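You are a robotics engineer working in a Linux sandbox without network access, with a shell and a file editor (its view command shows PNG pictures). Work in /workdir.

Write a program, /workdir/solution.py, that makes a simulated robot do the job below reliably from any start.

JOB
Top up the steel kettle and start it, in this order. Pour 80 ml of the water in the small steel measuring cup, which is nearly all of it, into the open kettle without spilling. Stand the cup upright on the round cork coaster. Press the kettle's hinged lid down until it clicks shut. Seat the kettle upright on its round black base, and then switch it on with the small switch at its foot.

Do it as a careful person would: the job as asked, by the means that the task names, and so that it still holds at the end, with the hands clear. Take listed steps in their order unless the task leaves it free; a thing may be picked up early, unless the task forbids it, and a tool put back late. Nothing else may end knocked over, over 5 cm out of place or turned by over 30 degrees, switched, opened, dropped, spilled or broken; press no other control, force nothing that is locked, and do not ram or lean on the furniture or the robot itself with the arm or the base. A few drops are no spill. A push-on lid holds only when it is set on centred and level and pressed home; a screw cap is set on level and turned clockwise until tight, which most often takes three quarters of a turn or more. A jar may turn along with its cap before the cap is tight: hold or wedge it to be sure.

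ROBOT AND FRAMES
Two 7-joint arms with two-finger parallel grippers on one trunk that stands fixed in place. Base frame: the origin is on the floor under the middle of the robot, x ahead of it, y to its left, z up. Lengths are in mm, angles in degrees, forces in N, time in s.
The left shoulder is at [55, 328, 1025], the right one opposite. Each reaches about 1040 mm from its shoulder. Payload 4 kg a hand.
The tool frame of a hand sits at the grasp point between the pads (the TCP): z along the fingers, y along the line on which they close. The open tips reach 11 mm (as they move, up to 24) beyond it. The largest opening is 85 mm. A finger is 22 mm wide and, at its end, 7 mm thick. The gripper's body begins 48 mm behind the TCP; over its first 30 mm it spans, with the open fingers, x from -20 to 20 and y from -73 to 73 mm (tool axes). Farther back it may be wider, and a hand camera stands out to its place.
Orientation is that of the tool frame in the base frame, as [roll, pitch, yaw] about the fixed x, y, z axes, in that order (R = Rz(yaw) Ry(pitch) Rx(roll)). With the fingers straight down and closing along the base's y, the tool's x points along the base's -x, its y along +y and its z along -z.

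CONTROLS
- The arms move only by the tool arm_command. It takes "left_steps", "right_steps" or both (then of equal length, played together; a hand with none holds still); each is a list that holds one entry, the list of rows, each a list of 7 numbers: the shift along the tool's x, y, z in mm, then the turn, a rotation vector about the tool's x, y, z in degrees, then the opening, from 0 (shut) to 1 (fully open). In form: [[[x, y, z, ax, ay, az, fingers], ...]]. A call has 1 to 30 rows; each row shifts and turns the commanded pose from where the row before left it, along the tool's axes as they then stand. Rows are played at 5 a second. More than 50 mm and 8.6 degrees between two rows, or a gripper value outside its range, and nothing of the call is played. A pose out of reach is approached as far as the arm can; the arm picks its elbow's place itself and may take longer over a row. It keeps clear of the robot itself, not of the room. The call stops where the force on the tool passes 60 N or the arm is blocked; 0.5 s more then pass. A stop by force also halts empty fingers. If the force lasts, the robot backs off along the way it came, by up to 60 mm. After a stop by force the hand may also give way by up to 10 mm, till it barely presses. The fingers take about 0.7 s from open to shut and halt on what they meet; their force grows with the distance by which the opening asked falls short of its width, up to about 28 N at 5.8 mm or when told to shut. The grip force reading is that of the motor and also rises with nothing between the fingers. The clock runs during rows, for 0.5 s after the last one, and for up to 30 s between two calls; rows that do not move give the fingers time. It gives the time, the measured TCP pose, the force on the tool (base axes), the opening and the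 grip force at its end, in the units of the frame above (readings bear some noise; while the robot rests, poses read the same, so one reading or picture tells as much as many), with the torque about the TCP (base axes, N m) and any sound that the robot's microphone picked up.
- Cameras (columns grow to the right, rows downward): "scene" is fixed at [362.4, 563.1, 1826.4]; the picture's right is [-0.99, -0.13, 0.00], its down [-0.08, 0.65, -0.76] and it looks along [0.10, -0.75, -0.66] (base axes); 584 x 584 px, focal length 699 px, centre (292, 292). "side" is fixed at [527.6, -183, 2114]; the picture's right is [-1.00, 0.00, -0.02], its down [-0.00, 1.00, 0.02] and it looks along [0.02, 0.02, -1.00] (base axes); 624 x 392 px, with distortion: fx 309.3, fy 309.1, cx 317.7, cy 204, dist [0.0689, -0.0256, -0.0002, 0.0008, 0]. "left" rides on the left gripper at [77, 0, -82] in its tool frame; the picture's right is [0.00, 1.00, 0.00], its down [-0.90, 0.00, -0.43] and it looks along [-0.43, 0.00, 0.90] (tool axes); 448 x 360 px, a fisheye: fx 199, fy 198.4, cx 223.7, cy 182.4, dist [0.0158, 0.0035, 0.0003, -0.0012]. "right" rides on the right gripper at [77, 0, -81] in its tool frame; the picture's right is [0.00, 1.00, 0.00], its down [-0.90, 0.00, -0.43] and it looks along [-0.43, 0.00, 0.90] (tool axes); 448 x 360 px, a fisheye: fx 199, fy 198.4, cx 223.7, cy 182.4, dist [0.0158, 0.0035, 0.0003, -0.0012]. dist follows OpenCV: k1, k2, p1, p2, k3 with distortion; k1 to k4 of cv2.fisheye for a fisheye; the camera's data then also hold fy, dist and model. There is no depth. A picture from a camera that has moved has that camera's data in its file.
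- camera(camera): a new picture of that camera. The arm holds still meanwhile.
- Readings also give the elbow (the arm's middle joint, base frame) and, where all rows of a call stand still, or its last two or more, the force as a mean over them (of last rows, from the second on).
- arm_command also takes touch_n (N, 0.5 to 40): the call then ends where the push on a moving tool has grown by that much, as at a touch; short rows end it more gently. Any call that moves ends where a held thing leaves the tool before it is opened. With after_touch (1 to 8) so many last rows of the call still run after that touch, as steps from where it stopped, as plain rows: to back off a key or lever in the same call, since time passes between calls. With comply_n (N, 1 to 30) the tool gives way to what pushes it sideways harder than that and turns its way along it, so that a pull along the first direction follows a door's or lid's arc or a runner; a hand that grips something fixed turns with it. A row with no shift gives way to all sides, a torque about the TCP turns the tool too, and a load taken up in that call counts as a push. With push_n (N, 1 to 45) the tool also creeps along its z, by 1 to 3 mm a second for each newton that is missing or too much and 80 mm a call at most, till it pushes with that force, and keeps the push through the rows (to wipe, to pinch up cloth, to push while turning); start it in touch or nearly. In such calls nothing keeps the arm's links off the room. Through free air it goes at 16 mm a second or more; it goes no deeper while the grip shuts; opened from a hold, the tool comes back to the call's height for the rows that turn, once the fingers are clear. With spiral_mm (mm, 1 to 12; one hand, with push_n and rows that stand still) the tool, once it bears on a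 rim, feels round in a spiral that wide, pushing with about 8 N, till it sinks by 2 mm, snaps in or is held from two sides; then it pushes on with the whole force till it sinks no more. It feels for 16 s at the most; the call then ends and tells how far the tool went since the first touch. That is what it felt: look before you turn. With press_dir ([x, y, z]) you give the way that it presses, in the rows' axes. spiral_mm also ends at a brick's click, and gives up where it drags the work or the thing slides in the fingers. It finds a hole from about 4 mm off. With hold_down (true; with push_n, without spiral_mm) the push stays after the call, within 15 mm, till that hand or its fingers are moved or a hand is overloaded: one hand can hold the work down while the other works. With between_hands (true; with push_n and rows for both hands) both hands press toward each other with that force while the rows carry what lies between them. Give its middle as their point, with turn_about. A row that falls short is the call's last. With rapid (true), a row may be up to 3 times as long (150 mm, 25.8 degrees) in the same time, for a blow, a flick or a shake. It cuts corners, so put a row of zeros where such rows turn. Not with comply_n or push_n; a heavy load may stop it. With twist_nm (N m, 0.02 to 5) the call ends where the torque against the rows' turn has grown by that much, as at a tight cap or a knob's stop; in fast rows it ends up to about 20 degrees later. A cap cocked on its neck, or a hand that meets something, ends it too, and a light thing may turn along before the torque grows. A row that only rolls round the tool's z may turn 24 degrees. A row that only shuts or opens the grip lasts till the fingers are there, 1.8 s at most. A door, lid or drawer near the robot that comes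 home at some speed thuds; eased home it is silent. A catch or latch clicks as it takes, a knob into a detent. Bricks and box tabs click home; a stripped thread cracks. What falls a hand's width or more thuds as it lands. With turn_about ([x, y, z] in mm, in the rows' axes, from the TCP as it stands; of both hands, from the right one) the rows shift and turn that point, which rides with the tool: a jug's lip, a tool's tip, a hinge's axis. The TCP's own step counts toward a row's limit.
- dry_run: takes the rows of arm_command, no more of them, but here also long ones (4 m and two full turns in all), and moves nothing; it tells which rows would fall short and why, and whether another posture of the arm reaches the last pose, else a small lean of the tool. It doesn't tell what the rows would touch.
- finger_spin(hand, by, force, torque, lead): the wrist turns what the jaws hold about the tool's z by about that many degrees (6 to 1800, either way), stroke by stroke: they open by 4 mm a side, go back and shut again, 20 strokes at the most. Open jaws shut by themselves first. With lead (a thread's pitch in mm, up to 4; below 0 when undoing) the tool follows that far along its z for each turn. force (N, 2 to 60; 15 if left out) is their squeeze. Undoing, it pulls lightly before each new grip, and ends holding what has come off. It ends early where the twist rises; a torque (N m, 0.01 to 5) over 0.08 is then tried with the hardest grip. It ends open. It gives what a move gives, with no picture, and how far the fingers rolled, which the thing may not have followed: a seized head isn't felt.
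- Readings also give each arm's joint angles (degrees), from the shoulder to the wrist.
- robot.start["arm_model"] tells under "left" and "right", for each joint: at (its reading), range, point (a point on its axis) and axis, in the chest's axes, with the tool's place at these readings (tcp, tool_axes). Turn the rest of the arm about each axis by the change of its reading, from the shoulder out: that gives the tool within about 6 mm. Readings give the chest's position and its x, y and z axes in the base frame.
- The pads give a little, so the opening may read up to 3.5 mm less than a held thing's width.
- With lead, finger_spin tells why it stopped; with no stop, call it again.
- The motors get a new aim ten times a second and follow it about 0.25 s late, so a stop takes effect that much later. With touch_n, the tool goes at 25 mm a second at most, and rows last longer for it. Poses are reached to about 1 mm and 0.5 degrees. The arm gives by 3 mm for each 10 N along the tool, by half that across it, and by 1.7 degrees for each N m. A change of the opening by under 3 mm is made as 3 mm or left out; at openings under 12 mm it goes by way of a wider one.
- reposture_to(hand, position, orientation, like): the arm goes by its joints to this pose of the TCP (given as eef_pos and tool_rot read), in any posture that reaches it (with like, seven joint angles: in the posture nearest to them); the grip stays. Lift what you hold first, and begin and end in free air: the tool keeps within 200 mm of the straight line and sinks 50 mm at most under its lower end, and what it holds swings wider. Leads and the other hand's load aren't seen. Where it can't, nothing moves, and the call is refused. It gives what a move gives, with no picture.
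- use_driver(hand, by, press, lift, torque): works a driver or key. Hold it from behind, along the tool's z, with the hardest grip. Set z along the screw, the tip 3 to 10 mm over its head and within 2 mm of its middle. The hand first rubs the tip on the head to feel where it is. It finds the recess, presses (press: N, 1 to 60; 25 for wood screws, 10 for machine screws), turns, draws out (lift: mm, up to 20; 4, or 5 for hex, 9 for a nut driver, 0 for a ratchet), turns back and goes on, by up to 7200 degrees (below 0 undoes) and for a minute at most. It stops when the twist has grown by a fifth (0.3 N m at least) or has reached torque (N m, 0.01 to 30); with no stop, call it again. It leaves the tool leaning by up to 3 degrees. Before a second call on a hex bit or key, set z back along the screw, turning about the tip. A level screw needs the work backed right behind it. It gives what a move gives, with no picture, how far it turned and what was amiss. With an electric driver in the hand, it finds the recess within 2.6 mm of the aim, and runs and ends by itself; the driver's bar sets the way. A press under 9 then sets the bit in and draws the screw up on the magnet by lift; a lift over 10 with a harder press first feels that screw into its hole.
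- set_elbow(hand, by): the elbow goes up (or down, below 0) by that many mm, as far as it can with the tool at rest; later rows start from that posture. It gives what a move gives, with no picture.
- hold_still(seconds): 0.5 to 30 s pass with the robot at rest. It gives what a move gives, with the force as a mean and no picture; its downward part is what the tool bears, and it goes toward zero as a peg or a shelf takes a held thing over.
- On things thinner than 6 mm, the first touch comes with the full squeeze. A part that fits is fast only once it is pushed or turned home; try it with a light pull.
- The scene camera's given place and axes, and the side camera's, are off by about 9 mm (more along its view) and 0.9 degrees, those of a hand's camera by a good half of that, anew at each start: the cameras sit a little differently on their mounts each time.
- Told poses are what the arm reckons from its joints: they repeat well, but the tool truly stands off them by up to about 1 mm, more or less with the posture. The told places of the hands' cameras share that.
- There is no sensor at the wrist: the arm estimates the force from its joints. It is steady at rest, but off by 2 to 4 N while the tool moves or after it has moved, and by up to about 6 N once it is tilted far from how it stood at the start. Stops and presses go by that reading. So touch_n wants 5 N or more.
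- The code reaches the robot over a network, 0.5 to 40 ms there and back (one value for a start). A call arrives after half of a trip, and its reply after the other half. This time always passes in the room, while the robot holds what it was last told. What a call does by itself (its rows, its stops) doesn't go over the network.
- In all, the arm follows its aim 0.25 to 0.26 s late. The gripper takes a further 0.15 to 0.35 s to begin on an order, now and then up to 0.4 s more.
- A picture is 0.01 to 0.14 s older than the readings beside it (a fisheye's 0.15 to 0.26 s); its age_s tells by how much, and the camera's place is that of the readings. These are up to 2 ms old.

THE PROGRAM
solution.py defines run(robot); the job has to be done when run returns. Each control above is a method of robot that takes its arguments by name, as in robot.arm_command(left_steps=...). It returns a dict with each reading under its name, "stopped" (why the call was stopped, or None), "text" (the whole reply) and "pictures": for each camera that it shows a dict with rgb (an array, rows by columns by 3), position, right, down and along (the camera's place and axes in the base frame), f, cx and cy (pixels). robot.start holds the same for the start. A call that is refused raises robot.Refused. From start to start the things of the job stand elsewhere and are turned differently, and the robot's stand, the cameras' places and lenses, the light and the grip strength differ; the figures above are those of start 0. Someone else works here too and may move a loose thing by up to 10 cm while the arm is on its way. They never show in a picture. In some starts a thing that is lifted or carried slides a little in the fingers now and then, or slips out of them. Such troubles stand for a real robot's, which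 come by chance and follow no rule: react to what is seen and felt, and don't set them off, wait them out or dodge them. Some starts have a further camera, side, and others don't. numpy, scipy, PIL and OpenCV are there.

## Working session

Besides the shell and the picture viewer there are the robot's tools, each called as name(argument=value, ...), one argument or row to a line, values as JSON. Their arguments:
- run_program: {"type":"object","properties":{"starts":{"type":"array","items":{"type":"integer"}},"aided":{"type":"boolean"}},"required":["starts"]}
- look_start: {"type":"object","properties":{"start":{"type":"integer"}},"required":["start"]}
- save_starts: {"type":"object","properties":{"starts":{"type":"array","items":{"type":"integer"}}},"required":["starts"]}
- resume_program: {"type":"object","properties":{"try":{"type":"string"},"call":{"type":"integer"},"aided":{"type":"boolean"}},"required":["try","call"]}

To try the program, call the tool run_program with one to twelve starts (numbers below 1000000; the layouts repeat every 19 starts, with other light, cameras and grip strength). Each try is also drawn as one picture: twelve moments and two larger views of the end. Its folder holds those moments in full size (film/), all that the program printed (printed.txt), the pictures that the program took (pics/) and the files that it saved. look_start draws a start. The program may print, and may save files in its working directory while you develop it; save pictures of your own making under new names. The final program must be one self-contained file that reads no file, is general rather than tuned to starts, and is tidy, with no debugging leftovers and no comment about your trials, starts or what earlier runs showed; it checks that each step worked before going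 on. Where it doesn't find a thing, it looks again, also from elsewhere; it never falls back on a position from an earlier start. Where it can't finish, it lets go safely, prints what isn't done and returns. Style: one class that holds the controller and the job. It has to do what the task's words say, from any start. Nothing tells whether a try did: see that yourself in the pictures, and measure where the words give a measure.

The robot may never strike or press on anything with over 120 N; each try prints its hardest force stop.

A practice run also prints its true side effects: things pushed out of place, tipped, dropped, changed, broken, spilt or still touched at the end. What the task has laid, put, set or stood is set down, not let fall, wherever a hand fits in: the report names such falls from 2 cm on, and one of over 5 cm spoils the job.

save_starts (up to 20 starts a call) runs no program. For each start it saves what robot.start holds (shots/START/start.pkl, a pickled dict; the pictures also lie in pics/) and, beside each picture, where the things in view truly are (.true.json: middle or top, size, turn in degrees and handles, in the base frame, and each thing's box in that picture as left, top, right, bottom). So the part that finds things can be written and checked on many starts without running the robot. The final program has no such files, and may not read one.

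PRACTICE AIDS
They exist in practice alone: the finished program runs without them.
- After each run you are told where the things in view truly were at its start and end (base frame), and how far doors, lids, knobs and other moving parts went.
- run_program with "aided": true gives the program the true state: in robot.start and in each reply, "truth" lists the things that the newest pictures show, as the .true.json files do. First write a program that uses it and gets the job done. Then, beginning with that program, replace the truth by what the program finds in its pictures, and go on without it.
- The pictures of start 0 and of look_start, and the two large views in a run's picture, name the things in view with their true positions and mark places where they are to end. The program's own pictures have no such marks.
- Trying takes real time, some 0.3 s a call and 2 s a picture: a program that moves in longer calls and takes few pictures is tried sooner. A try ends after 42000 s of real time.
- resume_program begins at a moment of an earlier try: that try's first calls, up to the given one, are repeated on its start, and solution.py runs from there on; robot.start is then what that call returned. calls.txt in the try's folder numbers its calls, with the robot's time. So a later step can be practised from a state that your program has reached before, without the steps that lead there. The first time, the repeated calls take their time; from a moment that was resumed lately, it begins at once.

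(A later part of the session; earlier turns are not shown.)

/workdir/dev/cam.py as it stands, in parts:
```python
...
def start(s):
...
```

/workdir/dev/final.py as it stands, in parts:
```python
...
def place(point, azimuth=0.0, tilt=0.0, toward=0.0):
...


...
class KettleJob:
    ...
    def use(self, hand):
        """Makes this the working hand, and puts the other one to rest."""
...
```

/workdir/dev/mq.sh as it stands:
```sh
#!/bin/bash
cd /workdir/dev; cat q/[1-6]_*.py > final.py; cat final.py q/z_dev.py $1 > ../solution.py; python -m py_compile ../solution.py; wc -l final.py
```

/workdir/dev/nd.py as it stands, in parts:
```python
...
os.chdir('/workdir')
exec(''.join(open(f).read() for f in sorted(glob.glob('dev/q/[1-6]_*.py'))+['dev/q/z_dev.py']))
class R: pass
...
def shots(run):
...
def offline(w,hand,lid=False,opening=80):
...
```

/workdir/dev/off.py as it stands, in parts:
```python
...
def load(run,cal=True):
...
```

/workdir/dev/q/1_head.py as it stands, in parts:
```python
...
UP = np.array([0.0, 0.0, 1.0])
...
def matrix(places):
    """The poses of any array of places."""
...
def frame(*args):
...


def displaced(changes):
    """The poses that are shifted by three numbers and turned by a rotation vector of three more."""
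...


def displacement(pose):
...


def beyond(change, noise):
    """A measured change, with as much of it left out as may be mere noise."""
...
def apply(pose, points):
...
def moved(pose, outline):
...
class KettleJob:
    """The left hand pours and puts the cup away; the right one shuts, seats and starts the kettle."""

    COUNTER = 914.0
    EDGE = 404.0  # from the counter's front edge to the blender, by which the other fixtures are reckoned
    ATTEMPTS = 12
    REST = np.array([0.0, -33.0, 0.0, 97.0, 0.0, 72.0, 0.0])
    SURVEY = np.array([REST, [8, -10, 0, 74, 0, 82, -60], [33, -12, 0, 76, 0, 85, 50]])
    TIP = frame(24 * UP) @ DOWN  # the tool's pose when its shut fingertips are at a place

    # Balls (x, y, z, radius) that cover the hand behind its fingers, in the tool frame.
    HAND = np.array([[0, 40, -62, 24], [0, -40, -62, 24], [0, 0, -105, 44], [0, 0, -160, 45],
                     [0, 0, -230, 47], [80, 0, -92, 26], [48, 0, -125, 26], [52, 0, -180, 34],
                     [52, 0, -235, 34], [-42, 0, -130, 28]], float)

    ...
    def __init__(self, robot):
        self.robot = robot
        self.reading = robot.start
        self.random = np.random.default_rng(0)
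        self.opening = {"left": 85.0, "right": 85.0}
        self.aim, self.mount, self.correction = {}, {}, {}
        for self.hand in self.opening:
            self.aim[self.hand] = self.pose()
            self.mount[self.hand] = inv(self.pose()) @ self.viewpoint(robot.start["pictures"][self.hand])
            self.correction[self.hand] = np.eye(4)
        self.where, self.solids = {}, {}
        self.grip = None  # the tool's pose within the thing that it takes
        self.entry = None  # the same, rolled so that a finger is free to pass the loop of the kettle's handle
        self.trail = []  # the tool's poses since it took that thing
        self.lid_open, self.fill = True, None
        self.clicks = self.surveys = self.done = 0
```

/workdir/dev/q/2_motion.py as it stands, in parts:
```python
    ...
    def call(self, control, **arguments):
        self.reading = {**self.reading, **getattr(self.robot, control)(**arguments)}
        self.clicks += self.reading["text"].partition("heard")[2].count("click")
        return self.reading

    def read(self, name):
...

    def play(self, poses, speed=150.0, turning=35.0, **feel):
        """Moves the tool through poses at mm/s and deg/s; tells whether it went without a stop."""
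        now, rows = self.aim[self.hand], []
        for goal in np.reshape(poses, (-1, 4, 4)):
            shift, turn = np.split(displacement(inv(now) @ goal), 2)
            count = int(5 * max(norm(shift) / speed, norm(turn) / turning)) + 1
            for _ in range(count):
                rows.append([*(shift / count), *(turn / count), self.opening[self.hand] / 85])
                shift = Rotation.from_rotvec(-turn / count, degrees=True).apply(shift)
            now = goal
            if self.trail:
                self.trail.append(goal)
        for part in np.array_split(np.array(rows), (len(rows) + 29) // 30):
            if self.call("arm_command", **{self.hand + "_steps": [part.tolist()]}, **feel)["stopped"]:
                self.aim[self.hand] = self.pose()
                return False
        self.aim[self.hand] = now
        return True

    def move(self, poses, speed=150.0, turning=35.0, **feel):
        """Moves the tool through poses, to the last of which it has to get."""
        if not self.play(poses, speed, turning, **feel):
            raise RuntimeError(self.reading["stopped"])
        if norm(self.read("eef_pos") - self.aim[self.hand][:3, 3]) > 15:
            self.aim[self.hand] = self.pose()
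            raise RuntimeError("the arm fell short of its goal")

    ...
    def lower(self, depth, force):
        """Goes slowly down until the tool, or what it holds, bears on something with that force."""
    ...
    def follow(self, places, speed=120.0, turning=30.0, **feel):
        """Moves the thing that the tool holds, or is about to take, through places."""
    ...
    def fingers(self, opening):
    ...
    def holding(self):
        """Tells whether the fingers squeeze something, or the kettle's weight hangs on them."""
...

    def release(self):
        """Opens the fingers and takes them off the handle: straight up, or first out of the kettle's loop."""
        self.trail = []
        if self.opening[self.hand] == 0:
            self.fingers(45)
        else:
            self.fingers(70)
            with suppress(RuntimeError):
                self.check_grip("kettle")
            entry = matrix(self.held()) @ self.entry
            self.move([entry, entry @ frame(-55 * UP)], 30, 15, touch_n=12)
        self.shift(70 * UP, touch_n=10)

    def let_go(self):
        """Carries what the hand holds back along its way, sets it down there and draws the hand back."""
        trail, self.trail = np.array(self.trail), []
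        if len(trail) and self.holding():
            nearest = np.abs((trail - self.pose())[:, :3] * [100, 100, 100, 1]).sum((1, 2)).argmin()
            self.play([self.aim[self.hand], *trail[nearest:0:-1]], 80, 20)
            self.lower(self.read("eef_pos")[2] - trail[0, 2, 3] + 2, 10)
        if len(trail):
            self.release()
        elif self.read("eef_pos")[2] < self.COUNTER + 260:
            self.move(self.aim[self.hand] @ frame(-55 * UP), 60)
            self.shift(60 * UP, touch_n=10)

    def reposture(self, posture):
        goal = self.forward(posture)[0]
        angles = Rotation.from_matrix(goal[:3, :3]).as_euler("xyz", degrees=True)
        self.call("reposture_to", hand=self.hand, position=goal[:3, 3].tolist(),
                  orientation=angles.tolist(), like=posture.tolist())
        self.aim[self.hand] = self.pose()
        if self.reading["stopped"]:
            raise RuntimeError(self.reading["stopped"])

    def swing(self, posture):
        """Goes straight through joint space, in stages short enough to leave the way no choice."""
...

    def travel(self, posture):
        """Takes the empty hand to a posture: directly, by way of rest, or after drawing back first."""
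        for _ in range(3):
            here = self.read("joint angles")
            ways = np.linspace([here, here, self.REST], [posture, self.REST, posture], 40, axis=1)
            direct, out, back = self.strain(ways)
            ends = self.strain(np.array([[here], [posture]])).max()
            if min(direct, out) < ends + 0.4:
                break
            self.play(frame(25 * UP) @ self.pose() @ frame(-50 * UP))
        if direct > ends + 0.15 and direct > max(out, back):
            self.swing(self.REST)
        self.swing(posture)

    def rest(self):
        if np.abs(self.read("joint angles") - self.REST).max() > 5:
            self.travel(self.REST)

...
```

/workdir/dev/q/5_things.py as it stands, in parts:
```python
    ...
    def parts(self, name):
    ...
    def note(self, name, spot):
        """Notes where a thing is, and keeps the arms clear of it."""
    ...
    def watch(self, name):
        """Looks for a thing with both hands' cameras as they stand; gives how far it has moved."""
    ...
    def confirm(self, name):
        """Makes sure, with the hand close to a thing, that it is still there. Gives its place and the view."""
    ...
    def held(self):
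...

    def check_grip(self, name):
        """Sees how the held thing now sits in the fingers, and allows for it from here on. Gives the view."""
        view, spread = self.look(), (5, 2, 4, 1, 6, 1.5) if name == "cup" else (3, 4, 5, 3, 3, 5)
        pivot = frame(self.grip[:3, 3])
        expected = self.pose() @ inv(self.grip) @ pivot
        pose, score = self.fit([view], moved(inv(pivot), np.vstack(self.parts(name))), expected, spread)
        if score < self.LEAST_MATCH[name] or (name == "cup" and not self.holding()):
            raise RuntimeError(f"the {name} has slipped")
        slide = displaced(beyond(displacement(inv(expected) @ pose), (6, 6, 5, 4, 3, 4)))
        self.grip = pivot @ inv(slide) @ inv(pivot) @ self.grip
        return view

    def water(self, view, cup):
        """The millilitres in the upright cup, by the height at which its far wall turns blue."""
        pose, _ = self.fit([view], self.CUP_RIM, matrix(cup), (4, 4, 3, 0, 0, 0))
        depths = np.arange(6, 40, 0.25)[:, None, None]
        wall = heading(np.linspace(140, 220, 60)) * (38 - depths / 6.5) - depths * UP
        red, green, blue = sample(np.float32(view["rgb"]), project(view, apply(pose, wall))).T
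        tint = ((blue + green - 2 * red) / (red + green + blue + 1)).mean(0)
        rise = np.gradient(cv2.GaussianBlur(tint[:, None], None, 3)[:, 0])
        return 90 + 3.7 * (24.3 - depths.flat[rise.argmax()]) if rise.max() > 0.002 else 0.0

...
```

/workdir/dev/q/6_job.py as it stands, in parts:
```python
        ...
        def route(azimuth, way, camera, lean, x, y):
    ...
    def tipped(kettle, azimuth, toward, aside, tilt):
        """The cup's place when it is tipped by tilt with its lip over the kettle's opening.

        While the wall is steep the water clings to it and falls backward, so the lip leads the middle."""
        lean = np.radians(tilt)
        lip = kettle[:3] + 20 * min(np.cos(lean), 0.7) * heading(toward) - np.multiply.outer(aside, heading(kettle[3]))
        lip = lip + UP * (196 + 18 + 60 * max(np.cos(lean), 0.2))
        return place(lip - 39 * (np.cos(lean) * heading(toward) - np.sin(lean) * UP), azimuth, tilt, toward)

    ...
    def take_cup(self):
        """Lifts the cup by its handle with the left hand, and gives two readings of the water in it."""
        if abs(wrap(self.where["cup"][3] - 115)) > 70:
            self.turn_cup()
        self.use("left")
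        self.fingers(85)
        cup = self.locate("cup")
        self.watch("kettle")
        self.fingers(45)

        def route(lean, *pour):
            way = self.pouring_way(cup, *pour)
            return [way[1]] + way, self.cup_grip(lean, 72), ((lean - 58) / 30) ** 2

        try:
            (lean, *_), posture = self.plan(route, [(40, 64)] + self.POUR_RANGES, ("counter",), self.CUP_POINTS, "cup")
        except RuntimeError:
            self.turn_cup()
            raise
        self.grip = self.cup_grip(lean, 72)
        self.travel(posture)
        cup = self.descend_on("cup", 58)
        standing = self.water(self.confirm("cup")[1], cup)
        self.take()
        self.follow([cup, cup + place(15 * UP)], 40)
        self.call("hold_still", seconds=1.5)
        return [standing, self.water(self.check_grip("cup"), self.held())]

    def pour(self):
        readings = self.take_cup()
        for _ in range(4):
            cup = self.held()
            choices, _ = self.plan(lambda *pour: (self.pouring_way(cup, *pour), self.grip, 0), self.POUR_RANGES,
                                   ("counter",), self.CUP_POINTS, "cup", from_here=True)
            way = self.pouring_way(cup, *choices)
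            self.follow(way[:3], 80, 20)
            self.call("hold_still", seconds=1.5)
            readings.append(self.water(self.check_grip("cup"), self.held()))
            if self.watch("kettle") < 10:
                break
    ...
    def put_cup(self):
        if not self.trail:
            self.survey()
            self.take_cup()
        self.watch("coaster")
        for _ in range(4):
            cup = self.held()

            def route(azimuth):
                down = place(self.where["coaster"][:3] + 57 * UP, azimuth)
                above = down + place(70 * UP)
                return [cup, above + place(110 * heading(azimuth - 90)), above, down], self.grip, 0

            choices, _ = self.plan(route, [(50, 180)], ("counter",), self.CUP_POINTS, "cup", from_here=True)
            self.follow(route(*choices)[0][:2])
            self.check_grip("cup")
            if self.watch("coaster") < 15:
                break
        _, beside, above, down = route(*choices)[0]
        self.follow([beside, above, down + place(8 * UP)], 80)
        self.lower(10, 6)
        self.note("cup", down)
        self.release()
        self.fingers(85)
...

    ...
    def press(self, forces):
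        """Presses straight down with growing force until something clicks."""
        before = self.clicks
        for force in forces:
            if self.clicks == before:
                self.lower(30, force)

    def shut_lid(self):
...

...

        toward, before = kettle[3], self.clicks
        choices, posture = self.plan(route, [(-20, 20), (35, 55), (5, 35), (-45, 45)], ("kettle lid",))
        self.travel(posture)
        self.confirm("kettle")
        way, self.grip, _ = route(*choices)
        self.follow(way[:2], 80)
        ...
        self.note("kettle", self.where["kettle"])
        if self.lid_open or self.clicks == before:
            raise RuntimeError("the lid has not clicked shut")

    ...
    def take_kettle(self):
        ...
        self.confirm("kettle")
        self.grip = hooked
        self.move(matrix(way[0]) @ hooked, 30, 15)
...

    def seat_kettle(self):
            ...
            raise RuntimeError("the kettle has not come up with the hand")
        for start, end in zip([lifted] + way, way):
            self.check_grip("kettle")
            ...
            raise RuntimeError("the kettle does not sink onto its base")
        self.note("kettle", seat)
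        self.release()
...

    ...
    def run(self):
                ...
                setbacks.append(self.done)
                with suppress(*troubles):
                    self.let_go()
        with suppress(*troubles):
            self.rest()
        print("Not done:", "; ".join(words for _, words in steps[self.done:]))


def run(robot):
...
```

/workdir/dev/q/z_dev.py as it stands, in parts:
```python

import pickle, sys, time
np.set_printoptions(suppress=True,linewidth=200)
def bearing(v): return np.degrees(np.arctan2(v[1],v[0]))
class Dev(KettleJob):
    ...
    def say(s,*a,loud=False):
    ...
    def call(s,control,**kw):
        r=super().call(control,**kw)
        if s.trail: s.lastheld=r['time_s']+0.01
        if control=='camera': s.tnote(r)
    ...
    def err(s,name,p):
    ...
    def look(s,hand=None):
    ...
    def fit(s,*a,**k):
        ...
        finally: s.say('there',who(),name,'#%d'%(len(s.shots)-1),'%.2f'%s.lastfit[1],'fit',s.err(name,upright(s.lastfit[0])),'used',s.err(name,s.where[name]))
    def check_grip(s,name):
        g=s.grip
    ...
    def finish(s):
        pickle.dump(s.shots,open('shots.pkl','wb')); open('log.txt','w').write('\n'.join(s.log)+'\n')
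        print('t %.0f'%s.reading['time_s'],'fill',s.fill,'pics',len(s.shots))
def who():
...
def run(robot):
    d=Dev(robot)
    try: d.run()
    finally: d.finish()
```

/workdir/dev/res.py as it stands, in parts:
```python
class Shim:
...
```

```bash
cd /workdir/dev/q; python - <<'E'
def sub(f,a,b,n=1):
    s=open(f).read(); assert s.count(a)>=1,(f,a); assert n==0 or s.count(a)==n,(f,a,s.count(a)); open(f,'w').write(s.replace(a,b))
def between(f,a,b,new):
    s=open(f).read(); i=s.index(a); k=s.index(b,i); open(f,'w').write(s[:i]+new+s[k:])
sub('1_head.py','''        self.clicks = self.surveys = self.done = 0
''','''        self.heard = ""
        self.surveys = self.done = 0
''')
sub('1_head.py','    ATTEMPTS = 12\n','    ATTEMPTS = 10\n')
f='2_motion.py'
sub(f,'''        self.clicks += self.reading["text"].partition("heard")[2].count("click")
''','''        self.heard += self.reading["text"].partition("heard")[2]
''')
between(f,'    def play(self','    def move(self','''    def play(self, poses, speed=150.0, turning=35.0, **feel):
        """Moves the tool through poses at mm/s and deg/s; tells whether it went without a stop."""
        goals, rows = np.reshape(poses, (-1, 4, 4)), []
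        for now, goal in zip([self.aim[self.hand], *goals], goals):
            shift, turn = np.split(displacement(inv(now) @ goal), 2)
            count = int(5 * max(norm(shift) / speed, norm(turn) / turning)) + 1
            for _ in range(count):
                rows.append([*(shift / count), *(turn / count), self.opening[self.hand] / 85])
                shift = Rotation.from_rotvec(-turn / count, degrees=True).apply(shift)
        stopped = any(self.call("arm_command", **{self.hand + "_steps": [part.tolist()]}, **feel)["stopped"]
                      for part in np.array_split(np.array(rows), (len(rows) + 29) // 30))
        end = self.aim[self.hand] = self.pose() if stopped else goals[-1]
        if self.trail:
            passed = np.abs((goals - end)[:, :3] * [100, 100, 100, 1]).sum((1, 2)).argmin()
            self.trail += [*goals[:passed], end]
        return not stopped

''')
between(f,'    def release(self','    def reposture(self','''    def release(self):
        """Opens the fingers and takes them off the handle: straight up, or first out of the kettle's loop."""
        self.trail = []
        if self.opening[self.hand] == 0:
            self.fingers(45)
        else:
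            self.fingers(70)
            kettle = self.held()
            kettle[2] = self.where["kettle"][2]
            entry = matrix(kettle) @ self.entry
            self.move([entry, entry @ frame(-60 * UP)], 30, 15, touch_n=15)
        self.shift(70 * UP, touch_n=10)

    def let_go(self):
        """Carries what the hand holds back along its way, sets it down there and draws the hand back."""
        trail, self.trail = self.trail, []
        if trail and self.holding():
            self.play([self.aim[self.hand], *trail[:0:-1]], 60, 15)
            self.lower(self.read("eef_pos")[2] - trail[0][2, 3] + 2, 10)
        if trail:
            with suppress(RuntimeError):
                return self.release()
        if self.read("eef_pos")[2] < self.COUNTER + 260:
            self.move(self.aim[self.hand] @ frame(-55 * UP), 40)
            self.shift(60 * UP, touch_n=10)

''')
between(f,'    def travel(self','    def rest(self','''    def detour(self, start, end):
        """The best posture to pass between two others, and how much more strained that way is than its ends."""
        share, pull = self.random.uniform(size=(2, 500, 7))
        middles = start + share * (end - start)
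        middles += (self.REST + self.random.normal(0, 20, (500, 7)) - middles) * pull * np.linspace(0, 1.5, 500)[:, None]
        middles[:2] = (start + end) / 2, self.REST
        ways = np.hstack([np.linspace(start, middles, 25, axis=1), np.linspace(middles, end, 25, axis=1)])
        strain = self.strain(ways) - self.strain(np.array([[start, end]]))
        best = np.argmin(strain + np.abs(np.diff(ways, axis=1)).max(2).sum(1) / 500 + 0.05 * (np.arange(500) > 0))
        return middles[best], strain[best]

    def travel(self, posture):
        """Takes the empty hand to a posture. Where no way is clear, it draws up and back first."""
        for _ in range(4):
            middle, strain = self.detour(self.read("joint angles"), posture)
            if strain < 0.5:
                self.swing(middle)
                self.swing(posture)
                return
            self.play(frame(35 * UP) @ self.pose() @ frame(-35 * UP), touch_n=20)
        raise RuntimeError("no clear way was found for the arm")

''')
f='5_things.py'
between(f,'    def check_grip(self','    def water(self','''    def check_grip(self, most_lean=180.0):
        """Sees how the cup now sits in the fingers, and allows for it from here on. Gives the view.

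        If the hand would have to lean more than most_lean to level it, the cup is left to droop."""
        view, pivot = self.look(), self.grip[:3, 3]
        expected = self.pose() @ inv(self.grip) @ frame(pivot)
        outline = moved(frame(-pivot), np.vstack(self.parts("cup")))
        pose, score = self.fit([view], outline, expected, (5, 2, 4, 1, 8, 1.5))
        if score < 0.17 or not self.holding():
            raise RuntimeError("the cup has slipped")
        slide = displaced(beyond(displacement(inv(expected) @ pose), (6, 6, 5, 4, 3, 4)))
        grip = inv(slide) @ frame(-pivot) @ self.grip
        self.grip = frame(pivot, 0, min(0.0, most_lean - np.degrees(np.arccos(-grip[2, 2])))) @ grip
        return view

''')
f='6_job.py'
sub(f,'''        While the wall is steep the water clings to it and falls backward, so the lip leads the middle."""''',
'''        While the wall is steep the water clings to it and falls backward, so the lip leads the middle.
        The level cup passes high enough to clear the rim even if it droops in the fingers."""''')
sub(f,'(196 + 18 + 60 * max(np.cos(lean), 0.2))','(196 + np.interp(tilt, [0, 40, 60, 78], [120, 66, 48, 30]))')
sub(f,'''            self.follow(route(*choices)[0][:2])
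            self.check_grip("cup")''','''            self.follow(route(*choices)[0][:2])
            self.check_grip(most_lean=66)''')
sub(f,'''            self.take_cup()
        self.watch("coaster")''','''            self.take_cup()
        self.check_grip(most_lean=66)
        self.watch("coaster")''')
sub(f,'self.check_grip("cup")','self.check_grip()',0)
sub(f,'''        before = self.clicks
        for force in forces:
            if self.clicks == before:
                self.lower(30, force)
''','''        before = len(self.heard)
        for force in forces:
            if "click" not in self.heard[before:]:
                self.lower(30, force)
''')
sub(f,'toward, before = kettle[3], self.clicks','toward, before = kettle[3], len(self.heard)')
sub(f,'if self.lid_open or self.clicks == before:','if self.lid_open or "click" not in self.heard[before:]:')
sub(f,'''        self.confirm("kettle")
        self.grip = hooked''','''        self.grip = hooked''')
between(f,'        for start, end in zip([lifted] + way, way):','        self.note("kettle", seat)','''        self.follow([lifted] + way, 60, 20)
        if not self.holding():
            raise RuntimeError("the kettle has slipped")
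        self.lower(45, 11)
        if self.held()[2] > seat[2] + 14:
            self.shift(20 * UP, 30)
            raise RuntimeError("the kettle does not sink onto its base")
''')
sub(f,'''                with suppress(*troubles):
                    self.let_go()
''','''                with suppress(*troubles):
                    self.let_go()
                if steps[self.done][0] == self.pour and "thud" in self.heard:
                    print("The cup has fallen, and its water is lost.")
                    break
''')
f='z_dev.py'
between(f,'    def check_grip(s,name):','    def water(s','''    def check_grip(s,**kw):
        g=s.grip
        try: return super().check_grip(**kw)
        finally:
            pv=frame(g[:3,3]); T=s.pose()@inv(s.grip); k=s.truth.get('measuring cup'); c=(43.5,0,-26)
            s.say('grip',who(),'#%d'%(len(s.shots)-1),'%.2f'%s.lastfit[1],'seen',displacement(inv(s.pose()@inv(g)@pv)@s.lastfit[0]).round(1),*(('left',(apply(inv(T),np.array([k['centre']]))[0]-c).round(1),'tilt',k['tilt']) if k else ()),'w',s.read('grip_width'),s.read('finger_force'))
    def detour(s,a,b):
        m,st=super().detour(a,b)
        if st>0.25: s.say('detour',who(),'%.2f'%st,a.round(),m.round(),b.round())
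        return m,st
    def release(s):
        if s.opening[s.hand]>0 and s.truth:
            s.call('camera',camera='right'); s.say('seat',s.err('kettle',s.held()),'tilt',s.truth['kettle']['tilt'],'held z %.1f'%(s.held()[2]-s.where['kettle'][2]),'w',s.read('grip_width'))
        return super().release()
''')
sub(f,"        r=super().call(control,**kw)\n","        if time.time()-T0>2400: s.say('GUARD',loud=True); raise KeyboardInterrupt\n        r=super().call(control,**kw)\n")
sub(f,"import pickle, sys, time\n","import pickle, sys, time\nT0=time.time()\n")
sub(f,"    try: d.run()\n","    try: d.run()\n    except KeyboardInterrupt: pass\n")
sub(f,"'pics',len(s.shots))","'pics',len(s.shots),'real %.0f'%(time.time()-T0))")
E
cd /workdir; dev/mq.sh; cat > dev/m8.py <<'E'
exec(open('/workdir/dev/nd.py').read())
def test(run,n,a,b,op):
    v=shots(run)[n]; d=offline(v['where'],'right',v['lid'],op); a,b=np.array(a,float),np.array(b,float); t=time.time()
    m,st=KettleJob.detour(d,a,b); t=time.time()-t
    def gaps(*p): return {k:round(float(x[0])) for k,x in d.gaps(np.vstack([np.linspace(x,y,30) for x,y in zip(p,p[1:])])[None]).items() if x[0]<30}
    print(run[-2:],n,'direct',gaps(a,b),'rest',gaps(a,d.REST,b),'| new %.2f'%st,m.round(),gaps(a,m,b),'%.1fs'%t)
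test('037_start67',37,[58,-32,59,84,1,90,1],[-76,22,-12,133,90,-80,-55],70)
test('037_start67',39,[-80,30,-10,135,95,-85,-45],[-3,19,6,69,-7,70,1],85)
test('037_start67',50,[3,30,-25,128,-62,-85,-10],[-2,4,1,78,0,58,-4],85)
test('037_start66',8,[-9,38,-77,81,-160,-100,-150],[0,-33,0,97,0,72,0],45)
test('037_start66',6,[33,-12,0,76,0,85,50],[12,30,-64,88,-135,-74,46],85)
test('037_start66',6,[33,-12,0,76,0,85,50],[0,-33,0,97,0,72,0],85)
E
python dev/m8.py
```

```text
1088 final.py
67 37 direct {'kettle': 21, 'kettle handle': -11, 'kettle lid': 23, 'corner': -24} rest {'kettle': 21, 'kettle handle': -9, 'kettle lid': 23, 'corner': 21} | new 0.00 [-16. -44.  32. 116.  18. -43. -28.] {'kettle': 21, 'kettle handle': 18, 'kettle lid': 23} 0.2s
67 39 direct {'kettle': 22, 'kettle handle': 18, 'kettle lid': 28, 'right appliances': -34, 'corner': -121} rest {'kettle': 22, 'kettle handle': 6, 'kettle lid': 28, 'corner': -9} | new 0.55 [-29. -27.   0. 121.  28. -40. -28.] {'kettle': 22, 'kettle handle': 7, 'kettle lid': 28, 'corner': 27} 0.2s
67 50 direct {'kettle': -31, 'kettle handle': 21, 'kettle lid': -9, 'left appliances': 2} rest {'kettle': 5, 'kettle handle': 28, 'kettle lid': 8} | new 0.09 [  3.  -8. -24. 128. -25. -49.  -5.] {'kettle': 23, 'kettle lid': 27} 0.2s
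66 8 direct {} rest {} | new 0.04 [ -4.   2. -38.  89. -80. -14. -75.] {} 0.2s
66 6 direct {'resting hand': 13} rest {} | new 0.00 [ 16.  -8.  -3.  85. -19.  59.  32.] {} 0.2s
66 6 direct {} rest {} | new 0.00 [ 16. -22.   0.  86.   0.  78.  25.] {} 0.2s
```

```bash
cd /workdir; awk '$2>84 && $2<128 {printf "%s:%s %s | ", $1,$2,$4}' runs/037_start66/calls.txt; cat > dev/x5.py <<'E'
def run(robot):
    st=pickle.load(open('/workdir/shots/9/start.pkl','rb')); S=pickle.load(open('/workdir/runs/037_start66/shots.pkl','rb'))
    d=Dev(Shim(robot,st)); d.reading={**st,**robot.start}
    for k,p in S[8]['where'].items(): d.note(k,p)
    d.note('coaster',place((470,142,914)))
    for d.hand in ('left','right'): d.aim[d.hand]=d.pose()
    d.use('right'); d.opening['right']=45; q=d.read('joint angles'); print(q,d.read('eef_pos'),d.read('tool_rot'))
    def gaps(*p): return {k:round(float(x[0])) for k,x in d.gaps(np.vstack([np.linspace(x,y,30) for x,y in zip(p,p[1:])])[None]).items() if x[0]<30}
    print('direct',gaps(q,d.REST),d.strain(q[None,None]))
    old=d.reposture
    def rp(p):
        try: old(p)
        finally: print('asked',p.round(),'got',d.read('joint angles'),d.read('eef_pos'),'%.1f'%d.reading['time_s'])
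    d.reposture=rp; d.quiet=False; d.rest()
E
dev/mq.sh "res.py x5.py"; awk '$2>100 && $2<104.9 {c=$1} END {print "\ncall",c}' runs/037_start66/calls.txt
```

```text
28:84.8 reposture_to | 29:84.8 camera | 30:88.6 arm_command | 31:90.0 arm_command | 32:94.1 arm_command | 33:98.0 arm_command | 34:99.3 arm_command | 35:102.7 arm_command | 36:103.8 arm_command | 37:105.7 arm_command | 38:106.4 arm_command | 39:109.7 reposture_to | 40:111.4 reposture_to | 41:112.3 arm_command | 42:113.2 arm_command | 43:114.2 arm_command | 44:117.4 reposture_to | 45:120.6 reposture_to | 46:123.9 reposture_to | 47:124.6 arm_command | 1088 final.py

call 36
```

resume_program(
  try="037_start66",
  call=35,
)

```text
start 66: the program ran to its end; ended at 115 s after 4 calls; force stops 0; side effects: none; picture: runs/040_start66/film.png
truly, at the start (base frame, mm): measuring cup middle [459.0, -58.0, 940.0], turned -106.0 degrees; kettle middle [471.0, -289.0, 1012.0], turned -166.0 degrees; cork coaster middle [470.0, 142.0, 916.0], turned 50.0 degrees; kettle lid middle [451.0, -294.0, 1170.0], turned to 81.9 degrees (shut 0.0, open 82.0); kettle base top [791.0, -366.0, 931.0], turned 180.0 degrees; kettle switch middle [425.0, -201.0, 936.0], turned to -0.0 degrees (shut 0.0, open 14.0); knotted salt sachet middle [475.0, 485.0, 955.0], turned 180.0 degrees; broccoli floret middle [682.0, 187.0, 1052.0], turned -104.0 degrees; blender base dial middle [667.0, -182.0, 984.0], turned to 0.0 degrees (shut 0.0, open 140.0); coffee maker brew button middle [410.0, -700.0, 1186.0], slid to -0.0 (shut 0.0, open 3.0); broccoli floret middle [702.0, 208.0, 1008.0], turned -107.0 degrees; broccoli floret middle [683.0, 151.0, 1013.0], turned -31.0 degrees; broccoli floret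 middle [741.0, 216.0, 1027.0], turned 177.0 degrees; broccoli floret middle [725.0, 164.0, 1038.0], turned 90.0 degrees; broccoli floret middle [712.0, 116.0, 1032.0], turned -129.0 degrees; crumpled freezer bag middle [570.0, 640.0, 931.0], turned 180.0 degrees
truly, at the end (base frame, mm): measuring cup middle [472.0, 26.0, 940.0], turned 95.0 degrees; kettle middle [471.0, -289.0, 1012.0], turned -166.0 degrees; cork coaster middle [434.0, 89.0, 917.0], turned 50.0 degrees; kettle lid middle [451.0, -294.0, 1170.0], turned to 81.9 degrees (shut 0.0, open 82.0); kettle base top [791.0, -366.0, 931.0], turned 180.0 degrees; kettle switch middle [425.0, -201.0, 936.0], turned to -0.0 degrees (shut 0.0, open 14.0); coffee maker brew button middle [410.0, -700.0, 1186.0], slid to -0.0 (shut 0.0, open 3.0); knotted salt sachet middle [475.0, 485.0, 955.0], turned 180.0 degrees; broccoli floret middle [682.0, 187.0, 1052.0], turned -104.0 degrees
truly, parts that move: kettle lid turns from 0 (shut) to 82 (open) degrees: 81.9 at the start, 81.9 to 81.9 on the way, 81.9 at the end; kettle switch turns from 0 (shut) to 14 (open) degrees: -0 at the start, -0 to -0 on the way, -0 at the end; blender base dial turns from 0 (shut) to 140 (open) degrees: 0 at the start, 0 to 0 on the way, 0 at the end; coffee maker brew button slides from 0 (shut) to 3 (open) mm: -0 at the start, -0 to -0 on the way, -0 at the end; breakfast top drawer slides from 0 (shut) to 400 (open) mm: 0 at the start, 0 to 0 on the way, 0 at the end; mug cupboard left door turns from 0 (shut) to 100 (open) degrees: 0 at the start, 0 to 0 on the way, 0 at the end
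[  32.    39.8  -28.1   55.2 -160.5  -90.7 -139.1] [ 468.7   50.6 1035.6] [179.9   2.9  95.6]
direct {'wall cabinets': -48} [0.09506659]
asked [  19.    9.  -23.   72. -137.  -61. -106.] got [  18.4    8.9  -23.3   72.3 -137.4  -60.2 -106.4] [ 603.2 -114.6 1313.5] 105.3
asked [   6.  -22.  -18.   89. -114.  -30.  -74.] got [   7.5  -21.5  -17.3   88.9 -112.4  -31.5  -74.6] [ 469.1 -246.  1587.6] 107.7
asked [  4. -27.  -9.  93. -56.  20. -37.] got [  4.  -27.2  -8.4  92.9 -56.3  20.4 -37.1] [ 410.5 -127.2 1583.8] 111.3
asked [  0. -33.   0.  97.   0.  72.   0.] got [ -0.1 -33.2   0.2  97.2  -0.3  71.8   0.2] [ 328.1 -328.7 1293.1] 114.8
```

```bash
cd /workdir; dev/mq.sh
```

```text
1088 final.py
```

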